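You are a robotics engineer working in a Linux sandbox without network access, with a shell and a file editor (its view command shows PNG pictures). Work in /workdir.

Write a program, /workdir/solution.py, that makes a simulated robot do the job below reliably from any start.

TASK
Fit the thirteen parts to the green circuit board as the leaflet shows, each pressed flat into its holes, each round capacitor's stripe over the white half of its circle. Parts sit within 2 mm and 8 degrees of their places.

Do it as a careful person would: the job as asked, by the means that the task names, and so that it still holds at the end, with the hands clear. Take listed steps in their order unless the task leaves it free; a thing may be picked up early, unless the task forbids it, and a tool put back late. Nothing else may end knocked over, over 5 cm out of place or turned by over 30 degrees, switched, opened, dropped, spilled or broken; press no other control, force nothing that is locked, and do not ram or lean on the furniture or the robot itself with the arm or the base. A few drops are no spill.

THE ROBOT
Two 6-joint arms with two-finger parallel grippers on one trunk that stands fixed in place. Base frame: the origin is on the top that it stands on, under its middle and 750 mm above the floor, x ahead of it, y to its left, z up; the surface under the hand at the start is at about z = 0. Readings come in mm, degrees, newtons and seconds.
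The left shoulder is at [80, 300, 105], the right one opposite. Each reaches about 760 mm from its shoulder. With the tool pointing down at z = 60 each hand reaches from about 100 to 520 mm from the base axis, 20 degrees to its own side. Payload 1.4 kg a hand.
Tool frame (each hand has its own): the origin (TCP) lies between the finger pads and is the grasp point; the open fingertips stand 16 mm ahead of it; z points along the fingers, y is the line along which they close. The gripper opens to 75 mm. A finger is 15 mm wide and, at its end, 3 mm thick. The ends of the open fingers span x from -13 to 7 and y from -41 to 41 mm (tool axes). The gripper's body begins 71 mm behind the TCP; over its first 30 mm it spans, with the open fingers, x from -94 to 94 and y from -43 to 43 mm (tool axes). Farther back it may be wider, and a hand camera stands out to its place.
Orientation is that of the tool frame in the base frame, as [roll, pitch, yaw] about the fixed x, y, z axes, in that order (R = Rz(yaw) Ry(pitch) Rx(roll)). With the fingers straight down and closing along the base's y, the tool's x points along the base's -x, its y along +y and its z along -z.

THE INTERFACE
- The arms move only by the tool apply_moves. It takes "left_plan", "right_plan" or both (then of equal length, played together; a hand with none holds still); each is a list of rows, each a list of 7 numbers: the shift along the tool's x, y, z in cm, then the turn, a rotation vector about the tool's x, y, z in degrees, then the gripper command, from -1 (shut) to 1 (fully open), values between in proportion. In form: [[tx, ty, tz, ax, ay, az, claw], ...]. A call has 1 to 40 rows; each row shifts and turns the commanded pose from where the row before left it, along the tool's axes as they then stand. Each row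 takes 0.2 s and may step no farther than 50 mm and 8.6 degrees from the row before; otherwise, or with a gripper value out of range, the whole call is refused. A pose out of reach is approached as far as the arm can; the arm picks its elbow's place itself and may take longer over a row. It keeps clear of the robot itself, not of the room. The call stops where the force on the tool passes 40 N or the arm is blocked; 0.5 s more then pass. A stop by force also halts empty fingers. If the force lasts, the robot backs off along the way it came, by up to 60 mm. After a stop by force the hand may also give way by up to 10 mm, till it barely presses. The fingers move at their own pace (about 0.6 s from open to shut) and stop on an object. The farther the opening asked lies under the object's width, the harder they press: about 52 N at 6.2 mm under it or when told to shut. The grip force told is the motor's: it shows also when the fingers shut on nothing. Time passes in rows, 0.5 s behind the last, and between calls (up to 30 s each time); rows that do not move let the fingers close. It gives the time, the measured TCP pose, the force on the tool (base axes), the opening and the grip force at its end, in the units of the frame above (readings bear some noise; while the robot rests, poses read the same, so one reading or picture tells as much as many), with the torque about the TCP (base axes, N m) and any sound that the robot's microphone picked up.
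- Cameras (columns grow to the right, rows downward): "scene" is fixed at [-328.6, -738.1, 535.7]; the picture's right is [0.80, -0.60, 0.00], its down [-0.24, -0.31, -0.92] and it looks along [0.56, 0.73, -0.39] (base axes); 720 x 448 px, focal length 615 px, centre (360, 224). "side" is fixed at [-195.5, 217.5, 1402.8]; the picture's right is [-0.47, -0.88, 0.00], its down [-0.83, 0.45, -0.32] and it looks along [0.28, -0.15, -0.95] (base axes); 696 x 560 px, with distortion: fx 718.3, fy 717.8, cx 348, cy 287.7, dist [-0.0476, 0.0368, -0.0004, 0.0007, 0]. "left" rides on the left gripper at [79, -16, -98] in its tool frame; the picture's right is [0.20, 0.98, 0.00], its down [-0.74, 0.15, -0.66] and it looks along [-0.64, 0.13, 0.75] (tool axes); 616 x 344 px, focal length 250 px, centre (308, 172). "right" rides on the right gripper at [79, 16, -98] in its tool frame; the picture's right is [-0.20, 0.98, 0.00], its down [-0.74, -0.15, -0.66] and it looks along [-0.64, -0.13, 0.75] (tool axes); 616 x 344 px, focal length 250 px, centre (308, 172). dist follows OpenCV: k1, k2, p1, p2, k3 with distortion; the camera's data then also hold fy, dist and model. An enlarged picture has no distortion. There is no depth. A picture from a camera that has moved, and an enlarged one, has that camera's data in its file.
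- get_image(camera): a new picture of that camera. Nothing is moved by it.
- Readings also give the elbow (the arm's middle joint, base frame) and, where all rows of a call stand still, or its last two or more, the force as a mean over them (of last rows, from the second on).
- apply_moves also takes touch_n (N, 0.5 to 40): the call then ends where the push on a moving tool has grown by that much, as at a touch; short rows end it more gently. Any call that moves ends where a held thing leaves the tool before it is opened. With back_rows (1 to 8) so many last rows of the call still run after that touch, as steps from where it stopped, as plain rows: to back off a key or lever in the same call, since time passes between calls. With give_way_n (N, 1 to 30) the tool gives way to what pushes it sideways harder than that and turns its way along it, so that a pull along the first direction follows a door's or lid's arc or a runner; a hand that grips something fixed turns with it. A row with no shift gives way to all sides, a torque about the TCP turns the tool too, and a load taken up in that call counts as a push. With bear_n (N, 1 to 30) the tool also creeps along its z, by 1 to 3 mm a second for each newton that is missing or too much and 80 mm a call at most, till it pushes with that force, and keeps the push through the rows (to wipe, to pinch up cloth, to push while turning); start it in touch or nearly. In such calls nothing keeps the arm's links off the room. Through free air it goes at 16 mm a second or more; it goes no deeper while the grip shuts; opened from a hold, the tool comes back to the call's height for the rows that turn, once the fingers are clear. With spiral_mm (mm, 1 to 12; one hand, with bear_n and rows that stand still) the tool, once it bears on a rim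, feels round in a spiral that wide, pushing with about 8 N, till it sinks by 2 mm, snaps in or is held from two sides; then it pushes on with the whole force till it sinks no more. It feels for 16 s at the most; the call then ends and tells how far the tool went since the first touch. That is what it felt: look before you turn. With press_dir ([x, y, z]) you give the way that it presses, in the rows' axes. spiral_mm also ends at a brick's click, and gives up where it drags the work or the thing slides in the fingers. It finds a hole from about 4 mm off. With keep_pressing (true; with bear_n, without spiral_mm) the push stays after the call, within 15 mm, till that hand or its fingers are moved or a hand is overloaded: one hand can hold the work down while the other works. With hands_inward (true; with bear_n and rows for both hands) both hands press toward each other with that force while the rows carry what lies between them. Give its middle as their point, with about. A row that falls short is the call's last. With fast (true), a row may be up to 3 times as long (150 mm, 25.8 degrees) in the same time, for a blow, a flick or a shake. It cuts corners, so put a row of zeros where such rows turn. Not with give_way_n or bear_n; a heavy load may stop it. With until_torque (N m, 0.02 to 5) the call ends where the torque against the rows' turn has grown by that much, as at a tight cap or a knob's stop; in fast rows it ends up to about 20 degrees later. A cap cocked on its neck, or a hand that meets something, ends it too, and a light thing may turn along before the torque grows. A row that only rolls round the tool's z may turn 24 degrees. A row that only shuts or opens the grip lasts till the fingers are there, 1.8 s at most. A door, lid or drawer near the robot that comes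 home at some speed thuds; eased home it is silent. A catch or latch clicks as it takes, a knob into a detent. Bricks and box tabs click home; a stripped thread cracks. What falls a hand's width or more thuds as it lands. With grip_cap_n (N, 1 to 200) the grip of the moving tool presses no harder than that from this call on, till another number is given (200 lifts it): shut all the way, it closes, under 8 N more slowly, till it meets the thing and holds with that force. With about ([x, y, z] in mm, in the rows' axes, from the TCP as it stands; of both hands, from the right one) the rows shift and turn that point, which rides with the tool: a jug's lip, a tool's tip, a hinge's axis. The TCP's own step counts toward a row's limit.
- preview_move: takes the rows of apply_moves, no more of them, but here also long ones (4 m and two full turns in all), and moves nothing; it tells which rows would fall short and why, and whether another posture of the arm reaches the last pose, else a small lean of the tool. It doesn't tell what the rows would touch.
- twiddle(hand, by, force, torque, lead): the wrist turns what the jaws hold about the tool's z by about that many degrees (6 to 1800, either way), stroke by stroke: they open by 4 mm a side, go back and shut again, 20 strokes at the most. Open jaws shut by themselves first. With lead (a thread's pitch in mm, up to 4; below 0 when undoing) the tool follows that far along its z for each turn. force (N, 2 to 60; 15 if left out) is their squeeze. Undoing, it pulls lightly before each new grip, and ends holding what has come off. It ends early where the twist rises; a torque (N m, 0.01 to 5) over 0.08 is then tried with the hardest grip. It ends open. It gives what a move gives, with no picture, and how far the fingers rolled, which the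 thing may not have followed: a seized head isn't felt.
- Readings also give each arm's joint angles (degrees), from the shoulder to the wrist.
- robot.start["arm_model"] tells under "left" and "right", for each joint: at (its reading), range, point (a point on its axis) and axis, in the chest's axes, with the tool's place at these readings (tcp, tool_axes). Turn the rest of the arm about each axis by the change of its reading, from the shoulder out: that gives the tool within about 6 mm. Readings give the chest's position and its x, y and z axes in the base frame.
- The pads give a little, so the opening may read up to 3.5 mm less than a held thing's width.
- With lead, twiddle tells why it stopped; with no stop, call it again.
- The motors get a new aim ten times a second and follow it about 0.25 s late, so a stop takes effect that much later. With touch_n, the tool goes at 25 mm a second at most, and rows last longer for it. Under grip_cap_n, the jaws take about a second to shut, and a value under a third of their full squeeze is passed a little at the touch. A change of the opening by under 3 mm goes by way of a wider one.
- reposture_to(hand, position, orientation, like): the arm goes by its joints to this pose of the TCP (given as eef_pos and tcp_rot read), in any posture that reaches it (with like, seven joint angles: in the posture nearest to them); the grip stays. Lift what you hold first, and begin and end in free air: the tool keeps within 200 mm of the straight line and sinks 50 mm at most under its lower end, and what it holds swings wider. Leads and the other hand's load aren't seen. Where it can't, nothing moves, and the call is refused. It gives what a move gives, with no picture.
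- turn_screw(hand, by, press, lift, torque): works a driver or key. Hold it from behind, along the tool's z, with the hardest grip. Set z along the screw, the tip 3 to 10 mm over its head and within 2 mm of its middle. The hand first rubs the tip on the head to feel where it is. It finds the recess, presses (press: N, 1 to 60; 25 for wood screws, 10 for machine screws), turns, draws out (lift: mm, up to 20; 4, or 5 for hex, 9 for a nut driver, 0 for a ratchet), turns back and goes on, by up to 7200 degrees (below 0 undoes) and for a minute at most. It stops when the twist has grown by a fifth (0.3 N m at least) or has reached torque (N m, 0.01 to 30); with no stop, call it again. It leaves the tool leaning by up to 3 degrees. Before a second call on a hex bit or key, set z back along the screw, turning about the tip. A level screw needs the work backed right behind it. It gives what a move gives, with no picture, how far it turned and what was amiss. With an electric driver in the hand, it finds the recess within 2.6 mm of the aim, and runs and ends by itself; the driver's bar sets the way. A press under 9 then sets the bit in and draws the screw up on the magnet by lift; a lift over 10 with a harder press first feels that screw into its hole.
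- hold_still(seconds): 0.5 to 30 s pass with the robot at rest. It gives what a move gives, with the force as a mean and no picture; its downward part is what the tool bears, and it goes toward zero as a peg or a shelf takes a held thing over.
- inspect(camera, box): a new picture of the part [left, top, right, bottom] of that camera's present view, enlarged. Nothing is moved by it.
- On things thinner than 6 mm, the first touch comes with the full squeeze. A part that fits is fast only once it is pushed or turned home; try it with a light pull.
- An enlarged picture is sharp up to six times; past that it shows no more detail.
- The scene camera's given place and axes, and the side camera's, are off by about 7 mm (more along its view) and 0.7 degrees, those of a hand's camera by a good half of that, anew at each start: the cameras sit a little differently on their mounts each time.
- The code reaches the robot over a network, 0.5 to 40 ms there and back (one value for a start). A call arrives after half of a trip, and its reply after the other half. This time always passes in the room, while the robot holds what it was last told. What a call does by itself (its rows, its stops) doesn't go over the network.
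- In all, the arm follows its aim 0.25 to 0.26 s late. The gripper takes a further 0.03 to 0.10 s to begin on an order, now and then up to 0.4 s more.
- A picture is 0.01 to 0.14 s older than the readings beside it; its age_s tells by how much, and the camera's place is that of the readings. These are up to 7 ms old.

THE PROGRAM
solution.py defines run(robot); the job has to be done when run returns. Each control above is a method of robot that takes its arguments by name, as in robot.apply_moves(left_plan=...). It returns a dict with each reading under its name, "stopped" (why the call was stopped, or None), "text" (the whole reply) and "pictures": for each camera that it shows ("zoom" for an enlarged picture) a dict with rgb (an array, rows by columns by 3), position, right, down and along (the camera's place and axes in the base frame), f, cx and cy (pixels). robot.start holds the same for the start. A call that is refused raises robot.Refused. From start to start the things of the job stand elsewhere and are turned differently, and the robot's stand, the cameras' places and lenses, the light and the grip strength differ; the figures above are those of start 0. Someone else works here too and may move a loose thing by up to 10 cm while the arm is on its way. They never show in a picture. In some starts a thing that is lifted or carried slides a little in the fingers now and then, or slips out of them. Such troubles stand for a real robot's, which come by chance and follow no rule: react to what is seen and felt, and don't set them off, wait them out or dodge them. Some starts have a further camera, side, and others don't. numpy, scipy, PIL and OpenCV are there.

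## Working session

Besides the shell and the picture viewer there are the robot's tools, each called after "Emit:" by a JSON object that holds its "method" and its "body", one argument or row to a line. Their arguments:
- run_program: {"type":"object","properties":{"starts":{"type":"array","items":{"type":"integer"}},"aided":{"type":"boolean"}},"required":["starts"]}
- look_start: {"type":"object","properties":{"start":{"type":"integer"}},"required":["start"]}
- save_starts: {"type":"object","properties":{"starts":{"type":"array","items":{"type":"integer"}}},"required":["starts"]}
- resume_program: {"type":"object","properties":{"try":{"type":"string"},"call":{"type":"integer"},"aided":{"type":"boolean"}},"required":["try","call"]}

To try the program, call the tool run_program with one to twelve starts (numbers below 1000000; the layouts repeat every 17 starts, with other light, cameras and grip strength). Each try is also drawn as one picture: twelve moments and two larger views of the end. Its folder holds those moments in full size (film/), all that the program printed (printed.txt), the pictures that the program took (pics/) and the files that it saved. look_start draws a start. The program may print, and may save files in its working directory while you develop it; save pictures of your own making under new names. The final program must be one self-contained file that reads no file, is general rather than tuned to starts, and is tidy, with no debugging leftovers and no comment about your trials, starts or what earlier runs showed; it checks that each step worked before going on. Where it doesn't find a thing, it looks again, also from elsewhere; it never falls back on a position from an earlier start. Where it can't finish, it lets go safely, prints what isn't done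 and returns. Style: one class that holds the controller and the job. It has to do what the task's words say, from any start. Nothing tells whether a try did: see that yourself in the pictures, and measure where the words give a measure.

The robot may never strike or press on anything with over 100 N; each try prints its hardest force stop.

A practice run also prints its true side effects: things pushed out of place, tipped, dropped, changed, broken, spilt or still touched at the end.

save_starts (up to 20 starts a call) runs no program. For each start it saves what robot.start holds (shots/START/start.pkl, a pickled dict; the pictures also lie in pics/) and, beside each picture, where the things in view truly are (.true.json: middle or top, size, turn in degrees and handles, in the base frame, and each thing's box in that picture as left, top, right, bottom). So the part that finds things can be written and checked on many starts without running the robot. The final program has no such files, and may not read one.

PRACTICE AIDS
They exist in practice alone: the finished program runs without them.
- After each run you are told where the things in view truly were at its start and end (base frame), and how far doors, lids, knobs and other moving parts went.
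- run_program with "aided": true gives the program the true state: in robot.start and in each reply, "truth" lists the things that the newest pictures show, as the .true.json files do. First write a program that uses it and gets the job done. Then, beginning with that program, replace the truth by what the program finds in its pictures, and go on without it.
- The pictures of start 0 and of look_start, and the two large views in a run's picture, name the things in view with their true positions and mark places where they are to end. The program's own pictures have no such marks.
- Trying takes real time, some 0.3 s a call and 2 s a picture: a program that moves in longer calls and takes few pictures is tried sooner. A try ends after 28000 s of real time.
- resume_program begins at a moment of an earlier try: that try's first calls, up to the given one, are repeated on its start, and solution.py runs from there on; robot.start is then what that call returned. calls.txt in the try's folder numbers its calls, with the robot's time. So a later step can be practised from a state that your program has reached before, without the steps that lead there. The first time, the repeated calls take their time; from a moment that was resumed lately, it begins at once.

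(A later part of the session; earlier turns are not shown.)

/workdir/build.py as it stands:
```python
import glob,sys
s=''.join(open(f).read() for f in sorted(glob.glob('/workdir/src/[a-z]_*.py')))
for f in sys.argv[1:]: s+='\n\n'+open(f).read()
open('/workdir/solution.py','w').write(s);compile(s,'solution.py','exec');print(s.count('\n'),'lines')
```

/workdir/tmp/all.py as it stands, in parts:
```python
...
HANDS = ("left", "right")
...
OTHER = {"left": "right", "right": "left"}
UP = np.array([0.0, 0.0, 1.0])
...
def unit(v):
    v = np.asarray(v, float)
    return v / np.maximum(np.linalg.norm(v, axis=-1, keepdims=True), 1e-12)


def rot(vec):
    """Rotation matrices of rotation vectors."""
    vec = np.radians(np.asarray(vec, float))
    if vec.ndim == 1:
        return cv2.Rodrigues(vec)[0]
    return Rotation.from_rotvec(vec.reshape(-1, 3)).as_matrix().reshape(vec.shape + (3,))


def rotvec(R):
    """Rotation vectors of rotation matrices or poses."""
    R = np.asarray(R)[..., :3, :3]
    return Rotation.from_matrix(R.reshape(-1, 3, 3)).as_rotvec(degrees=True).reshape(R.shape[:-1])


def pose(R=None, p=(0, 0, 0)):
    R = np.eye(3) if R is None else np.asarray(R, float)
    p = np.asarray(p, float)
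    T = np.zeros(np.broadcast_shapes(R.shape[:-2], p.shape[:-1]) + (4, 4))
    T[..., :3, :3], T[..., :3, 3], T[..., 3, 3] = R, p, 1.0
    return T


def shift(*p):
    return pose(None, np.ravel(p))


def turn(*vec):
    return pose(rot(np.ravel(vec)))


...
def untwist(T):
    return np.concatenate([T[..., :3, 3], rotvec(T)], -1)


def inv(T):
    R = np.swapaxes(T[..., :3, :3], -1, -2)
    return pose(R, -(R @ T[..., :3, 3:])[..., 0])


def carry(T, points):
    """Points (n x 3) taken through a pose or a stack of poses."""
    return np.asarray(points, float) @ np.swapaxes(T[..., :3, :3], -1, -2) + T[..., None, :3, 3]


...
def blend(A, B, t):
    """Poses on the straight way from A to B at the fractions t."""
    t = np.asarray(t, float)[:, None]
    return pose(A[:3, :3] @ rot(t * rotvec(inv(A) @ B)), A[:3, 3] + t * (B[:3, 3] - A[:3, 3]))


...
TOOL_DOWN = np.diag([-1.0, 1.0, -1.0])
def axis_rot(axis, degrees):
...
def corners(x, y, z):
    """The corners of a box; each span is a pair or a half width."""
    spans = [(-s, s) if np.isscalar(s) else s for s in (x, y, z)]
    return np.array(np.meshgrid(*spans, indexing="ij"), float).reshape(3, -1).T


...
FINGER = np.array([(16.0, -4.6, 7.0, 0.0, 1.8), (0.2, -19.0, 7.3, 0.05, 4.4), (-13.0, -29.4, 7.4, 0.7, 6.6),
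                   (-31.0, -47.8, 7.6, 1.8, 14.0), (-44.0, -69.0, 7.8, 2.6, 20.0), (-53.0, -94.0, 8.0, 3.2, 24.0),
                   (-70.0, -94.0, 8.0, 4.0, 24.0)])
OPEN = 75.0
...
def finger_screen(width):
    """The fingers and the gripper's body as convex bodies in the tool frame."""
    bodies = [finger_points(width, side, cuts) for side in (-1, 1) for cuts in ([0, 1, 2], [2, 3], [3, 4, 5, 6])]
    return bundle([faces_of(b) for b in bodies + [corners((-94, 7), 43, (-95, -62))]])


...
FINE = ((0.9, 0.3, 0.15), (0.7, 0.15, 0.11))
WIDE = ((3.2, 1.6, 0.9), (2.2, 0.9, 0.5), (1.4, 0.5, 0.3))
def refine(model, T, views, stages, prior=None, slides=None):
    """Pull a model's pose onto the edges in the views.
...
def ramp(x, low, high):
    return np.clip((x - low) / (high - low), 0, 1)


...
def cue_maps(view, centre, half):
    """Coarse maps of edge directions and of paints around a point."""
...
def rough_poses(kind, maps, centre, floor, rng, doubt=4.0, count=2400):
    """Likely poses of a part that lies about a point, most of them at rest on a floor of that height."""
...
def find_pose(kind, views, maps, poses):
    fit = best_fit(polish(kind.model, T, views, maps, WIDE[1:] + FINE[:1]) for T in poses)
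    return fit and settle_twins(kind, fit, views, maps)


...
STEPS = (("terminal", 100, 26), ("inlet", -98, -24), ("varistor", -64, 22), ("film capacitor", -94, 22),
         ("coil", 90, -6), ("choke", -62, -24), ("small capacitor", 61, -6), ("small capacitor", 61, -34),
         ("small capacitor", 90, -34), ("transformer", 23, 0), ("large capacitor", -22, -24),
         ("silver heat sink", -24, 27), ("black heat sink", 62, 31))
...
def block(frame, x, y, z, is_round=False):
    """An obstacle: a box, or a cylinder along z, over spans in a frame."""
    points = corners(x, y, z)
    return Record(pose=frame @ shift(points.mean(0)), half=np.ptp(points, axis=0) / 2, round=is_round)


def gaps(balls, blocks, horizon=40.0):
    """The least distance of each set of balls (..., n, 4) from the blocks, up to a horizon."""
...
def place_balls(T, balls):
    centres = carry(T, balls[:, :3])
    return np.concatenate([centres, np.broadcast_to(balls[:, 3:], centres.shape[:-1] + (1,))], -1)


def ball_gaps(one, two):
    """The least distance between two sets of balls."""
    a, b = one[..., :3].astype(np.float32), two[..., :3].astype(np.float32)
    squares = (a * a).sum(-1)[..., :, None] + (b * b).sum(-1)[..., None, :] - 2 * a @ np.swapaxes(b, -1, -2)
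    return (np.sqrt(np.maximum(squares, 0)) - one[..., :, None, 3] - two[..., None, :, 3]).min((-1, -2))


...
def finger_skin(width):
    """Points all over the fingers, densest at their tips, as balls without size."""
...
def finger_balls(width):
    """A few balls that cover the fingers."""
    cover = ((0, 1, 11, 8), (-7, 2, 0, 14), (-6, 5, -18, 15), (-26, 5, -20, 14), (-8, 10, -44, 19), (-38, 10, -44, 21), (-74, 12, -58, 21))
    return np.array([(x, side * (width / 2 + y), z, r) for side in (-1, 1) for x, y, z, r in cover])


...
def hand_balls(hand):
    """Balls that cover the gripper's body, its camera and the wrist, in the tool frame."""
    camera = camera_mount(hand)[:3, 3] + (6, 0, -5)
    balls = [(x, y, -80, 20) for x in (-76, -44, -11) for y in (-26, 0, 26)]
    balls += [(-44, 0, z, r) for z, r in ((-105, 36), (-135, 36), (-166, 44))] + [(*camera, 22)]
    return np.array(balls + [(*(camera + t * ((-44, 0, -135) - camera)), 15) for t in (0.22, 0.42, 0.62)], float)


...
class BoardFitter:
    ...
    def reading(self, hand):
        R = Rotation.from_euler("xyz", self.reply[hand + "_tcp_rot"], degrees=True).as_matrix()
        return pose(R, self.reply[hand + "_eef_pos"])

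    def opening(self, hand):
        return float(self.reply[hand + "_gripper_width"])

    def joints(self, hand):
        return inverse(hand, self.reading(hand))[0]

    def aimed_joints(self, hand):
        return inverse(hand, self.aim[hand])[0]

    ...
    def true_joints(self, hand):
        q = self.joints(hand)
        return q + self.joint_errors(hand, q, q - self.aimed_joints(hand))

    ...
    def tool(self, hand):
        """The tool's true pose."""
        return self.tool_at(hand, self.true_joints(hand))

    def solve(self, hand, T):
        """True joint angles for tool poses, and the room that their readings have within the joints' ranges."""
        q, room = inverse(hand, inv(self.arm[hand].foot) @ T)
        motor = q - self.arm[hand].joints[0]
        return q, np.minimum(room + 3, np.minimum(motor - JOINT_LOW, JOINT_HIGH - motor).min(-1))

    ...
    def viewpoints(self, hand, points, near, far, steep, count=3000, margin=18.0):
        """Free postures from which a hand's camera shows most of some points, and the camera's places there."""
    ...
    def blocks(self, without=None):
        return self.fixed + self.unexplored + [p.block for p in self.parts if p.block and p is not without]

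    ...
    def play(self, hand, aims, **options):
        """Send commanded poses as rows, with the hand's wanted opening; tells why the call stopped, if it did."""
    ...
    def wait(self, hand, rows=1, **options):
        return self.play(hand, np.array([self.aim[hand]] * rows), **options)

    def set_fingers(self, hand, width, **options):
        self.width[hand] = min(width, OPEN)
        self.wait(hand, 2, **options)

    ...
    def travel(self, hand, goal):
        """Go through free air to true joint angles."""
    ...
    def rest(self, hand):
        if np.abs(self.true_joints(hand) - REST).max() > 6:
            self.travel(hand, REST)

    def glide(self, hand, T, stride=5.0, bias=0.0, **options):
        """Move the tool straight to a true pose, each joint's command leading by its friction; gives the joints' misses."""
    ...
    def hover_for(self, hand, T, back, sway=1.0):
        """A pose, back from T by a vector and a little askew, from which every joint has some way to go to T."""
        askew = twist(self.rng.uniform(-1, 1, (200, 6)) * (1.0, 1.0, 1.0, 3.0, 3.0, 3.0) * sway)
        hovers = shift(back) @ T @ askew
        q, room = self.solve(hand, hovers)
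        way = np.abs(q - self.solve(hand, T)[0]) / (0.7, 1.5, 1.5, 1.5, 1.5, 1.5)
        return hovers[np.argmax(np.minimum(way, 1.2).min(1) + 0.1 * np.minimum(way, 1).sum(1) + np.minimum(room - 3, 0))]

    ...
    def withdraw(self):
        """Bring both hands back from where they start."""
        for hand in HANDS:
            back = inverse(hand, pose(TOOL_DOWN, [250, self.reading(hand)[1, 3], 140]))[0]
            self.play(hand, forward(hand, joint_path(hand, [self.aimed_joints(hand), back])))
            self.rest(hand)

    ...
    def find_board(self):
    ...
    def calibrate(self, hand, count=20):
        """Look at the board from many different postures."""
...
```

```bash
cd /workdir; export OMP_NUM_THREADS=1
cat > src/i_grasps.py <<'E'


# ---------------------------------------------------------------- grasps, as tool poses in a part's frame

TIP = FINGER[0, 0]
TIP_MIDDLE = FINGER[0, 1:3].mean()


def grasp_width(kind, G):
    return np.full(G.shape[:-2], kind.size[0]) if kind.round else np.abs(G[..., :3, 1]) @ kind.size


def grasps(kind, azimuths, tilts, sideways, depths):
    """Grasps that close along level directions of an upright part, tilted from its top about that direction."""
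    azimuth, tilt, side, depth = (a.ravel() for a in np.meshgrid(azimuths, tilts, sideways, depths, indexing="ij"))
    R = axis_rot(2, azimuth - 90) @ TOOL_DOWN @ axis_rot(1, tilt)
    body = (kind.body - kind.centre) @ R
    level = np.abs(np.sin(np.radians(2 * tilt)))
    near = body[..., 2].min(1) * (1 - 0.2 * level)
    local = np.c_[side - TIP_MIDDLE, np.zeros(len(R)), near + depth - TIP]
    return pose(R, kind.centre + np.einsum("nij,nj->ni", R, local))


def pad_cover(kind, G):
    """The area (mm2) by which a finger's pad lies on the part, and how far that area's middle is off the part's axis."""
    steps = (np.arange(12) + 0.5) / 12
    across = np.cross(G[:, :3, 1], UP)
    breadth = np.full(len(G), 5.0) if kind.round else np.abs(across) @ kind.size
    a, z = (m.ravel() for m in np.meshgrid(steps - 0.5, steps * kind.size[2]))
    spots = (across * breadth[:, None])[:, None] * a[:, None] + UP * z[:, None]
    x, _, z = np.moveaxis((spots - G[:, None, :3, 3]) @ G[:, :3, :3], -1, 0)
    inside = np.minimum.reduce([TIP - z, z + 8, FINGER[0, 2] - x, (x - np.interp(-z, -FINGER[:, 0], FINGER[:, 1])) * 0.7])
    under = ramp(inside, -0.5, 2.0)
    return under.mean(1) * breadth * kind.size[2] * (2 if kind.round else 1), under @ a * breadth / np.maximum(under.sum(1), 1e-6)


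def squared(kind, grip):
    """A part's pose in the tool frame once the pads have centred it and laid themselves flat on it."""
    R = grip[:3, :3]
    normal = unit(R[:, :2] @ R[1, :2]) if kind.round else R[:, np.argmax(np.abs(R[1]))]
    centre = carry(grip, [kind.centre])[0]
    R = rot(np.degrees(np.arcsin(np.cross(normal * np.sign(normal[1]), (0, 1, 0))))) @ R
    return pose(R, centre * (1, 0, 1) - R @ kind.centre)


def part_block(kind, T):
    half = kind.size / 2
    return block(T, half[0], half[1], (0, kind.size[2]), kind.round)


def skin_gaps(T, widths, blocks):
    """How far the fingers, at each pose and opening, stay from the blocks."""
    least = np.empty(len(T))
    for width in np.unique(np.round(widths)):
        k = np.round(widths) == width
        least[k] = gaps(place_balls(T[k], finger_skin(width)), blocks, 12.0)
    return least


def hand_gaps(one, one_width, two, two_width, D):
    """The gap between two grippers' fingers and that between their bodies, with the second at poses D in the first's frame."""
    least = []
    for width, other, T in ((one_width, two_width, D), (two_width, one_width, inv(D))):
        pack, skin = finger_screen(round(width)), finger_skin(round(other))
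        points = carry(T, skin[skin[:, 2] > -25, :3]).astype(np.float32)
        heights = points @ pack.planes[:, :3].T + pack.planes[:, 3]
        least.append(np.maximum.reduceat(heights, pack.first, axis=-1).min((1, 2)))
    rear = [finger_balls(width)[finger_balls(width)[:, 2] < -30] for width in (one_width, two_width)]
    bodies = ball_gaps(np.r_[hand_balls(one), rear[0]], place_balls(D, np.r_[hand_balls(two), rear[1]]))
    return np.minimum(*least), bodies


def shortfall(value, least, good):
    """A cost that is 0 from a good value on, 1 at the least value and endless below it."""
    return np.where(value < least, np.inf, ramp(value, good, least) ** 2)


def doubts(frame, shifts, turns):
    """The information matrix of spreads along and about a frame's axes."""
    R = np.kron(np.eye(2), frame[:3, :3])
    return R @ np.diag(1 / np.r_[shifts, turns] ** 2.0) @ R.T
E
cat > x_ins.py <<'E'
import pickle
np.set_printoptions(precision=2,suppress=True,linewidth=200)
TN={'black mains inlet':'inlet','yellow film capacitor':'film capacitor','blue varistor':'varistor','mains choke':'choke','large black capacitor':'large capacitor','yellow transformer':'transformer','green terminal block':'terminal','copper rod coil':'coil','small green capacitor':'small capacitor','silver heat sink':'silver heat sink','black heat sink':'black heat sink'}
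def slim(v): return Record(**{k:x for k,x in vars(v).items() if k not in('tones',)})
class Dev(BoardFitter):
    def __init__(s,robot):
        super().__init__(robot);s.views=[];s.tag=None;s.log=open('log.txt','w');s.moves=[]
    def say(s,*a): print(*a,file=s.log,flush=True)
    def look(s,hand,*a,**k):
        v=super().look(hand,*a,**k);v.tag=s.tag
        if s.tag:s.views.append(v)
        return v
    def setup(s):
        s.withdraw();s.find_board()
        for h in HANDS:
            s.calibrate(h);v=s.look(h);px=v.rgb[::4,::4].reshape(-1,3)+3.;c=px/px.mean(1,keepdims=True);s.white[h]=np.median(c[np.ptp(c,axis=1)<.35],0)
        s.say('board',s.board[:3,3],rotvec(s.board),len(s.sightings),s.reply['time_s'])
        s.unexplored=[block(shift(385,0,0)@turn(0,18,0),(0,300),2000,(0,290))]
        s.fixed+=[block(s.board,123,64,(-22,0)),block(s.board,(-330,-155),(-90,102),(-22,-8)),block(s.board,(155,330),(-90,102),(-22,-8))]
    def examine(s,hand,kind,at,floor):
        q,e=s.viewpoints(hand,corners(14,14,10)+at,140,230,(40,85),6000);d=unit(e-at);i=np.argmin(np.abs(q-s.true_joints(hand)).max(1));vs=[]
        s.travel(hand,q[i]);vs.append(s.look(hand,at,2*kind.model.radius+40))
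        i=np.argmin(np.abs(q-q[i]).max(1)/60+np.abs(d@d[i]-.7)*5);s.travel(hand,q[i]);vs.append(s.look(hand,at,2*kind.model.radius+40))
        for v in vs:v.doubt=.8
        maps=[cue_maps(v,at,kind.model.radius+20) for v in vs];return find_pose(kind,vs,maps,rough_poses(kind,maps,at,floor,s.rng,6,4000)[0])
    def in_hand(s,hand,part,view=None):
        m=part.kind.model;T=s.tool(hand)@part.grip;v=view or s.look(hand,carry(T,[m.middle])[0],2.5*m.radius)
        T=v.tool@squared(part.kind,part.grip);f=refine(m,T,[v],WIDE+FINE,(T,doubts(v.tool,(2,.4,2),(1,4,6 if part.kind.round else 1))));part.grip=inv(v.tool)@f.pose;return f
    def measure(s,hand,part,slot):
        v=s.look(hand,carry(s.tool(hand)@part.grip,[[0,0,8]])[0],80);f=s.in_hand(hand,part,v)
        v.screens=v.screens+[(p.pose if p is not part else f.pose,p.kind.model.body) for p in s.parts if p.fitted or p is part]
        b=refine(s.print_model,s.board,[v],WIDE+FINE,(s.board,doubts(s.board,(2,2,2),(.2,.2,.3))));v.screens=v.screens[:1];v.part=f.pose;v.board=b.pose
        return inv(b.pose@slot)@f.pose,b,f
def run(robot):
    c=Dev(robot);c.setup()
    for t in robot.start['truth']:
        name=TN.get(t['name'])
        if name not in('choke','transformer','large capacitor','inlet'):continue
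        try:
            kind=c.kinds[name];at=np.array(t['centre'],float);hand='left' if at[1]>-60 else 'right';c.rest(OTHER[hand]);c.tag=('examine',name)
            f=c.examine(hand,kind,at,14 if t['foot_top_z'][0]>8 else 0);c.say(name,'found',carry(f.pose,[kind.model.middle])[0]-at,f.support,f.lead,'tilt',np.degrees(np.arccos(f.pose[2,2])))
            part=Record(kind=kind,pose=f.pose,block=None,grip=None,fitted=False);slot=shift(*[s_[1:] for s_ in STEPS if s_[0]==name][0],0)
            G=grasps(kind,np.arange(0,360,15 if kind.round else 90),[-20,-10,0,10,20],[0],[11]);w=grasp_width(kind,G);T=f.pose@G
            def cost(T,w):
                q,room=c.solve(hand,T);return shortfall(room,3,15)+shortfall(skin_gaps(T,w,c.blocks()),.5,4)+shortfall(gaps(place_balls(T,hand_balls(hand)),c.blocks()),3,15)
            cs=np.array([cost(c.board@slot@S@G,w+5) for S in kind.symmetries]);tot=cost(T,w+12)+cs.min(0)+(1+G[:,2,2])*5;k=np.argmin(tot)
            if not np.isfinite(tot[k]):c.say('no grasp');continue
            slot=slot@kind.symmetries[cs[:,k].argmin()];G=G[k];w=w[k];T=T[k];c.width[hand]=w+12
            H=c.hover_for(hand,T,-T[:3,2]*28);c.travel(hand,c.solve(hand,H)[0]);c.say('hover err',untwist(inv(H)@c.tool(hand)));c.tag=('hover',name)
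            v=c.look(hand,at,2.6*kind.model.radius);g=refine(kind.model,f.pose,[v],WIDE+FINE,(f.pose,doubts(np.eye(4),(2,2,1),(2,2,2))));c.say('hover fit',untwist(inv(f.pose)@g.pose),g.support);T=g.pose@G
            miss=c.glide(hand,T);c.say('land err',untwist(inv(T)@c.tool(hand)),miss)
            c.set_fingers(hand,0);c.say('grip',c.opening(hand),w,c.reply[hand+'_gripper_force']);part.grip=inv(c.tool(hand))@g.pose;c.held[hand]=part;c.parts.append(part)
            c.glide(hand,shift(0,0,35)@c.tool(hand),10);c.tag=('held',name);g0=part.grip;f=c.in_hand(hand,part);c.say('in hand',untwist(inv(g0)@part.grip),f.support,np.sqrt(np.diag(f.spread)))
            goal=lambda z,d=(0,0):c.board@slot@shift(*d,z)@inv(part.grip)
            c.travel(hand,c.solve(hand,goal(45))[0]);c.tag=('peck',name);fix=np.eye(4);bias=np.zeros(6);T=goal(2.);H=c.hover_for(hand,T,UP*11)
            for i in range(14):
                c.glide(hand,H,8);d=c.rng.normal(size=2)*.5*(i>3);T=fix@goal(2.,d)
                if i==0:
                    E,b,f=c.measure(hand,part,slot);fix=b.pose@inv(c.board);c.say('board fix',untwist(inv(c.board)@b.pose),b.support,b.length);T=fix@goal(2.,d)
                miss=c.glide(hand,T,4,bias);E,b,f=c.measure(hand,part,slot);tips=carry(E,kind.tips)-kind.tips*[1,1,0]
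                c.say(i,'want',d,'tips',tips.mean(0),'rot',rotvec(E),'kin',untwist(inv(fix@goal(4.7))@c.tool(hand))[:3]*[1,1,-1],'F',c.reply[hand+'_wrist_force'],'miss',miss,'sup %.2f %.2f'%(b.support,f.support))
                if i<4:
                    want=c.solve(hand,shift(0,0,(c.tool(hand)@inv(T))[2,3]*0+c.tool(hand)[2,3]-T[2,3])@T)[0];bias=bias+.7*(want-c.true_joints(hand))
            for i,off in enumerate(((1.5,0),(-1,1.5),(0,-2.5))):
                c.glide(hand,H,8);c.glide(hand,fix@goal(4.,off),4,bias);E,b,f=c.measure(hand,part,slot);c.say('before spiral',untwist(E));t0=c.reply['time_s']
                c.wait(hand,2,bear_n=6,spiral_mm=4);c.say(c.reply['text'][:700]);E,b,f=c.measure(hand,part,slot);c.say('after spiral',untwist(E),c.reply['time_s']-t0,'grip',untwist(inv(g0)@part.grip),'q-aim',c.joints(hand)-c.aimed_joints(hand))
                if E[2,3]<3:break
                up=shift(0,0,40);c.play(hand,blend(c.aim[hand],up@c.aim[hand],[.3,.6,1]));c.say('lifted',c.joints(hand)-c.aimed_joints(hand))
                A=c.reading(hand);c.reply=robot.reposture_to(hand=hand,position=A[:3,3].tolist(),orientation=c.reply[hand+'_tcp_rot']);c.aim[hand]=A
            for n in(12,20,28):
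                c.wait(hand,4,bear_n=n);c.say(n,c.reply['text'][:500] if n==12 else (c.reply['stopped'],c.reply[hand+'_wrist_force'],[(k,c.reply[k]) for k in c.reply if 'sound' in k or 'heard' in k]));E,b,f=c.measure(hand,part,slot);c.say('pressed',untwist(E),'q-aim',c.joints(hand)-c.aimed_joints(hand))
            c.set_fingers(hand,w+6);c.say('released',c.joints(hand)-c.aimed_joints(hand));c.held[hand]=None;part.pose=c.board@slot;part.fitted=True;part.block=part_block(kind,part.pose)
            c.play(hand,blend(c.aim[hand],shift(0,0,60)@c.aim[hand],[.2,.4,.6,.8,1]));c.say('lifted',c.joints(hand)-c.aimed_joints(hand))
            A=c.reading(hand);t0=c.reply['time_s'];c.reply=robot.reposture_to(hand=hand,position=A[:3,3].tolist(),orientation=c.reply[hand+'_tcp_rot']);c.aim[hand]=A;c.say('reposture',c.reply['time_s']-t0,untwist(inv(A)@c.reading(hand)),c.opening(hand));c.width[hand]=OPEN;c.wait(hand)
        except Exception as e:
            import traceback;c.say(traceback.format_exc());break
    pickle.dump([slim(v) for v in c.views],open('views.pkl','wb'))
E
python3 build.py x_ins.py
```

```text
1490 lines
```

Emit:
{"method": "run_program", "body": {
  "starts": [0,23],
  "aided": true
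}}

```text
start 0: the program ran to its end; ended at 481 s after 375 calls; force stops 1, the hardest at 40 N; side effects: none; picture: runs/012_start0/film.png
truly, at the start (base frame, mm): black mains inlet middle [102.0, 91.0, 8.0], turned -80.0 degrees; yellow film capacitor middle [99.0, 155.0, 5.0], turned -158.0 degrees; blue varistor middle [369.0, -25.0, 4.0], turned -114.0 degrees; mains choke middle [331.0, 337.0, 14.0], turned -103.0 degrees; large black capacitor middle [173.0, 55.0, 18.0], turned -27.0 degrees; silver heat sink middle [112.0, 9.0, 7.0], turned 173.0 degrees; yellow transformer middle [338.0, 73.0, 21.0], turned 179.0 degrees; black heat sink middle [177.0, -85.0, 7.0], turned 135.0 degrees; green terminal block middle [201.0, -139.0, 8.0], turned 62.0 degrees; copper rod coil middle [345.0, -215.0, 7.0], turned -133.0 degrees; small green capacitor middle [374.0, -186.0, 6.0], turned -131.0 degrees; small green capacitor middle [412.0, -289.0, 6.0], turned 53.0 degrees; small green capacitor middle [421.0, -360.0, 6.0], turned 65.0 degrees; small spares box middle [445.0, 299.0, 51.0], turned -91.0 degrees; small spares box middle [448.0, 235.0, 51.0], turned -90.0 degrees; small spares box middle [451.0, 363.0, 51.0], turned -92.0 degrees
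truly, at the end (base frame, mm): black mains inlet middle [251.0, 28.0, 27.0], turned -90.0 degrees; yellow film capacitor middle [99.0, 155.0, 5.0], turned -158.0 degrees; blue varistor middle [369.0, -25.0, 4.0], turned -114.0 degrees; mains choke middle [278.0, -25.0, 31.0], turned -8.0 degrees; large black capacitor middle [251.0, -48.0, 36.0], turned -91.0 degrees; silver heat sink middle [112.0, 9.0, 7.0], turned 173.0 degrees; yellow transformer middle [275.0, -93.0, 35.0], turned -91.0 degrees; black heat sink middle [177.0, -85.0, 7.0], turned 135.0 degrees; green terminal block middle [201.0, -139.0, 8.0], turned 62.0 degrees; copper rod coil middle [345.0, -215.0, 7.0], turned -133.0 degrees; small green capacitor middle [374.0, -186.0, 6.0], turned -131.0 degrees; small green capacitor middle [412.0, -289.0, 6.0], turned 53.0 degrees; small green capacitor middle [421.0, -360.0, 6.0], turned 65.0 degrees; leaflet middle [504.0, -39.0, 133.0], turned -89.0 degrees; yellow-label adapter lead middle [249.0, -581.0, 4.0]; yellow-label wall adapter middle [346.0, -554.0, 13.0], turned -94.0 degrees

start 23: the program ran to its end; ended at 398 s after 310 calls; force stops 2, the hardest at 45 N; side effects: pcb transformer is still touched; picture: runs/012_start23/film.png
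truly, at the start (base frame, mm): black mains inlet middle [229.0, 305.0, 8.0], turned -77.0 degrees; yellow film capacitor middle [36.0, 73.0, 5.0], turned -109.0 degrees; blue varistor middle [372.0, 77.0, 4.0], turned 179.0 degrees; mains choke middle [159.0, -53.0, 14.0], turned -15.0 degrees; large black capacitor middle [101.0, -48.0, 18.0], turned -36.0 degrees; silver heat sink middle [354.0, 308.0, 7.0], turned 69.0 degrees; yellow transformer middle [334.0, 152.0, 27.0], turned -80.0 degrees; black heat sink middle [130.0, -395.0, 7.0], turned 124.0 degrees; green terminal block middle [127.0, 23.0, 6.0], turned 52.0 degrees; copper rod coil middle [134.0, -182.0, 7.0], turned 163.0 degrees; small green capacitor middle [350.0, -10.0, 6.0], turned -148.0 degrees; small green capacitor middle [431.0, -313.0, 6.0], turned -54.0 degrees; small green capacitor middle [115.0, -229.0, 6.0], turned -43.0 degrees; small spares box middle [445.0, 299.0, 51.0], turned -91.0 degrees; small spares box middle [448.0, 235.0, 51.0], turned -90.0 degrees; small spares box middle [451.0, 363.0, 51.0], turned -92.0 degrees
truly, at the end (base frame, mm): black mains inlet middle [251.0, 28.0, 30.0], turned -83.0 degrees; yellow film capacitor middle [36.0, 73.0, 5.0], turned -109.0 degrees; blue varistor middle [372.0, 77.0, 4.0], turned 179.0 degrees; mains choke middle [255.0, -1.0, 34.0], turned 65.0 degrees; large black capacitor middle [251.0, -48.0, 36.0], turned -91.0 degrees; silver heat sink middle [354.0, 308.0, 7.0], turned 69.0 degrees; yellow transformer middle [334.0, 152.0, 27.0], turned -80.0 degrees; black heat sink middle [130.0, -395.0, 7.0], turned 124.0 degrees; green terminal block middle [127.0, 23.0, 6.0], turned 52.0 degrees; copper rod coil middle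 [134.0, -182.0, 7.0], turned 163.0 degrees; small green capacitor middle [350.0, -10.0, 6.0], turned -148.0 degrees; small green capacitor middle [431.0, -313.0, 6.0], turned -54.0 degrees; small green capacitor middle [115.0, -229.0, 6.0], turned -43.0 degrees; small spares box middle [448.0, 235.0, 51.0], turned -90.0 degrees; small spares box middle [445.0, 235.0, 17.0], turned -92.0 degrees; small spares box middle [445.0, 299.0, 51.0], turned -91.0 degrees
```

```bash
cd /workdir; cut -c1-230 runs/012_start0/log.txt | head -75
```

```text
board [277.34 -70.4   21.87] [ -0.    -0.   -90.03] 41 137.0
inlet found [ 1.15  0.35 -1.42] 0.6706580039819982 15.717578517623082 tilt 20.262421196010212
hover err [ 1.31  0.48  1.5   0.07  0.46 -0.47]
hover fit [ 1.92  0.98 -0.37  0.34 -1.09  0.15] 0.7312649621823414
land err [1.36 0.17 0.94 0.   0.54 0.01] [ 0.04 -0.36  0.03 -0.17  0.01  0.05]
grip 23.0 24.0 52.0
in hand [-0.18  0.5  -0.41 -0.19  1.91  0.19] 0.7253788428491114 [0.12 0.22 0.25 0.28 0.45 0.46]
board fix [-0.88 -0.47 -0.17 -0.07  0.15 -0.02] 0.8331512335791307 307.51255644300176
0 want [-0. -0.] tips [-1.85 -2.85 -2.72] rot [-0.67  0.37 -0.25] kin [ 0.32 -2.38 -3.12] F [1.7, -5.2, 1.5] miss [-0.14 -0.38  0.24 -0.55  0.28  0.02] sup 0.83 0.60
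1 want [-0. -0.] tips [-0.72 -0.64 -3.32] rot [ 0.17  0.12 -0.23] kin [-0.6  -0.54 -3.69] F [2.3, -4.6, 1.2] miss [-0.06 -0.04 -0.05 -0.01 -0.05 -0.02] sup 0.83 0.62
2 want [-0. -0.] tips [-0.72 -0.23 -3.39] rot [0.25 0.09 0.01] kin [-0.45 -0.03 -3.71] F [1.0, -4.3, -0.2] miss [ 0.01 -0.02 -0.18  0.26 -0.12 -0.25] sup 0.83 0.64
3 want [-0.  0.] tips [-2.35 -0.3  -3.06] rot [-0.24  0.57 -0.08] kin [ 0.97  0.36 -3.44] F [1.9, -3.9, 1.2] miss [ 0.25  0.14 -0.4   0.31  0.19  0.13] sup 0.84 0.61
4 want [ 0.13 -0.16] tips [ 1.23  0.06 -5.09] rot [-0.11 -0.27 -0.37] kin [-2.37  0.62 -5.52] F [2.3, -3.9, -0.2] miss [-0.03 -0.56  0.17  0.39 -0.03  0.07] sup 0.85 0.60
5 want [0.14 0.01] tips [ 0.1  -1.15 -2.98] rot [ 0.12  0.34 -0.2 ] kin [-1.43 -0.92 -3.48] F [2.0, -4.0, 1.0] miss [-0.15 -0.29  0.22 -0.11  0.01 -0.08] sup 0.84 0.60
6 want [0.42 0.22] tips [ 1.2   0.13 -4.93] rot [-0.38  0.23 -0.28] kin [-2.63  0.7  -5.06] F [2.5, -4.9, 0.0] miss [-0.01 -0.63  0.34  0.18  0.07  0.18] sup 0.85 0.61
7 want [0.92 0.8 ] tips [ 1.13  0.21 -4.55] rot [-0.01  0.33 -0.21] kin [-2.6   0.31 -4.57] F [1.4, -3.1, 0.4] miss [-0.17 -0.61  0.36 -0.07 -0.1  -0.18] sup 0.84 0.59
8 want [-0.78  0.01] tips [-0.9  -1.15 -2.91] rot [ 0.22  0.87 -0.02] kin [-0.86 -1.02 -3.26] F [2.2, -3.9, 2.5] miss [-0.24 -0.3   0.33 -0.19 -0.14 -0.26] sup 0.83 0.60
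9 want [-0.36  0.57] tips [ 1.35  0.12 -5.67] rot [-0.19 -0.35 -0.57] kin [-2.54  0.5  -5.79] F [1.7, -4.3, -0.4] miss [-0.14 -0.52  0.12  0.41  0.03  0.06] sup 0.84 0.60
10 want [ 0.32 -0.56] tips [-0.88 -2.17 -2.9 ] rot [0.22 0.92 0.08] kin [-0.71 -2.15 -3.27] F [1.9, -3.8, 1.6] miss [-0.25 -0.06 -0.15  0.04 -0.17 -0.29] sup 0.83 0.60
11 want [ 0.95 -0.28] tips [ 1.17 -0.1  -3.8 ] rot [-0.14  0.1  -0.57] kin [-2.61  0.34 -3.93] F [1.3, -3.6, 0.1] miss [-0.1  -0.58  0.47 -0.05 -0.22 -0.  ] sup 0.84 0.61
12 want [0.34 0.18] tips [ 1.03 -2.2  -2.96] rot [ 0.26  0.17 -0.28] kin [-2.27 -2.15 -2.93] F [2.4, -4.7, 2.1] miss [-0.36 -0.25  0.29 -0.22  0.03 -0.22] sup 0.84 0.61
13 want [-0.06  0.34] tips [ 1.23  0.04 -4.76] rot [-0.04  0.15 -0.5 ] kin [-2.79  0.24 -4.91] F [1.4, -4.1, 0.8] miss [-0.26 -0.33 -0.03  0.57 -0.25 -0.11] sup 0.85 0.61
before spiral [ 2.05 -0.12  1.49  0.3   0.27 -0.36]
time_s: 207.8
left_eef_pos: [249.5, 26.0, 40.7]
left_tcp_rot: [-179.2, -6.5, 90.3]
left_wrist_force: [-0.3, 1.1, -2.4]
left_mean force: [0.19, -1.83, 4.38]
left_torque: [0.42, 0.22, 0.07]
left_gripper_width: 23.0
left_gripper_force: 52.2
left_joint angles: [60.3, 29.6, 0.0, 87.9, 68.6, 92.5, -29.2]
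left_elbow: [135.0, 169.0, 334.9]
right_eef_pos: [205.7, -401.3, 193.3]
right_tcp_rot: [178.9, 26.0, 144.9]
right_wrist_force: [-0.3, 0.2, 0.4]
right_mean force: [0.32, -0.4, 0.61]
right_torque: [-0.01, 0.01, -0.05]
right_gripper_width: 75.0
right_gripper_force: 0.0
right_joint angles: [-36.0, -32.0, 0.0, 112.5, 73.5, 88.5, -0.8]
right_elbow: [-37.1, -229.0, 328.8]
left joints allow a turn about t
after spiral [ 0.55  0.01 -1.63 -0.37  0.83 -0.22] 3.700000000000017 grip [-0.5   0.4  -0.4  -0.36  4.2   0.16] q-aim [-0.02  1.25  0.85 -0.72 -0.06  0.11]
12 time_s: 209.2
left_eef_pos: [249.8, 25.4, 39.9]
left_tcp_rot: [-179.4, -6.2, 90.4]
left_wrist_force: [2.2, -6.0, 11.8]
left_mean force: [1.02, -2.72, 5.52]
left_torque: [0.32, 0.47, 0.12]
left_gripper_width: 23.0
left_gripper_force: 51.7
left_joint angles: [60.3, 29.5, 0.0, 88.2, 68.0, 92.5, -29.2]
left_elbow: [134.1, 170.0, 335.1]
right_eef_pos: [205.7, -401.3, 193.3]
right_tcp_rot: [178.9, 26.0, 144.9]
right_wrist_force: [1.2, 0.1, -0.7]
right_mean force: [0.08, 0.27, 0.03]
right_torque: [-0.0
pressed [ 0.57  0.02 -1.65  0.1   0.57 -0.16] q-aim [-0.02  1.1   1.16 -1.25 -0.04  0.2 ]
20 (None, [2.3, -5.8, 15.9], [])
pressed [ 0.63  0.07 -1.74  0.01  0.57 -0.09] q-aim [-0.03  0.74  1.75 -1.92 -0.06  0.16]
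28 (None, [1.4, -6.7, 22.8], [])
pressed [ 0.69  0.16 -1.82  0.29  0.69 -0.15] q-aim [ 0.01 -0.09  3.27 -3.2  -0.03  0.07]
released [ 0.01 -0.31  2.79 -2.73 -0.04 -0.04]
lifted [ -0.     1.43  11.31 -11.88   0.02   0.01]
reposture 0.700000000000017 [ 1.57 -1.3  -0.52  0.29  0.5   0.09] 29.9
choke found [ 3.55 -0.21 -3.62] 0.5805733784633567 262.3795950434198 tilt 0.1562978184145093
hover err [-1.35 -1.28  1.19  0.07 -0.4  -0.08]
hover fit [ 0.79 -0.6   1.2   0.   -0.09 -0.03] 0.6926483400917898
land err [-1.11 -0.46  1.69  0.2  -0.36  0.06] [-0.02 -0.2  -0.12  0.08  0.29  0.04]
grip 17.2 18.0 51.7
in hand [ 0.99 -0.51  0.22 -0.3   0.22 -0.98] 0.7447695225287523 [0.04 0.15 0.23 0.25 0.19 0.2 ]
board fix [ 0.15  0.08 -0.01 -0.   -0.07 -0.03] 0.8459334809530539 439.51639252023267
0 want [0. 0.] tips [-3.54 -3.86 -2.78] rot [-0.62  1.13  0.13] kin [ 3.12 -3.58 -2.88] F [2.2, -3.6, 1.1] miss [-0.2   0.04 -0.28 -0.67  0.02 -0.33] sup 0.85 0.57
```

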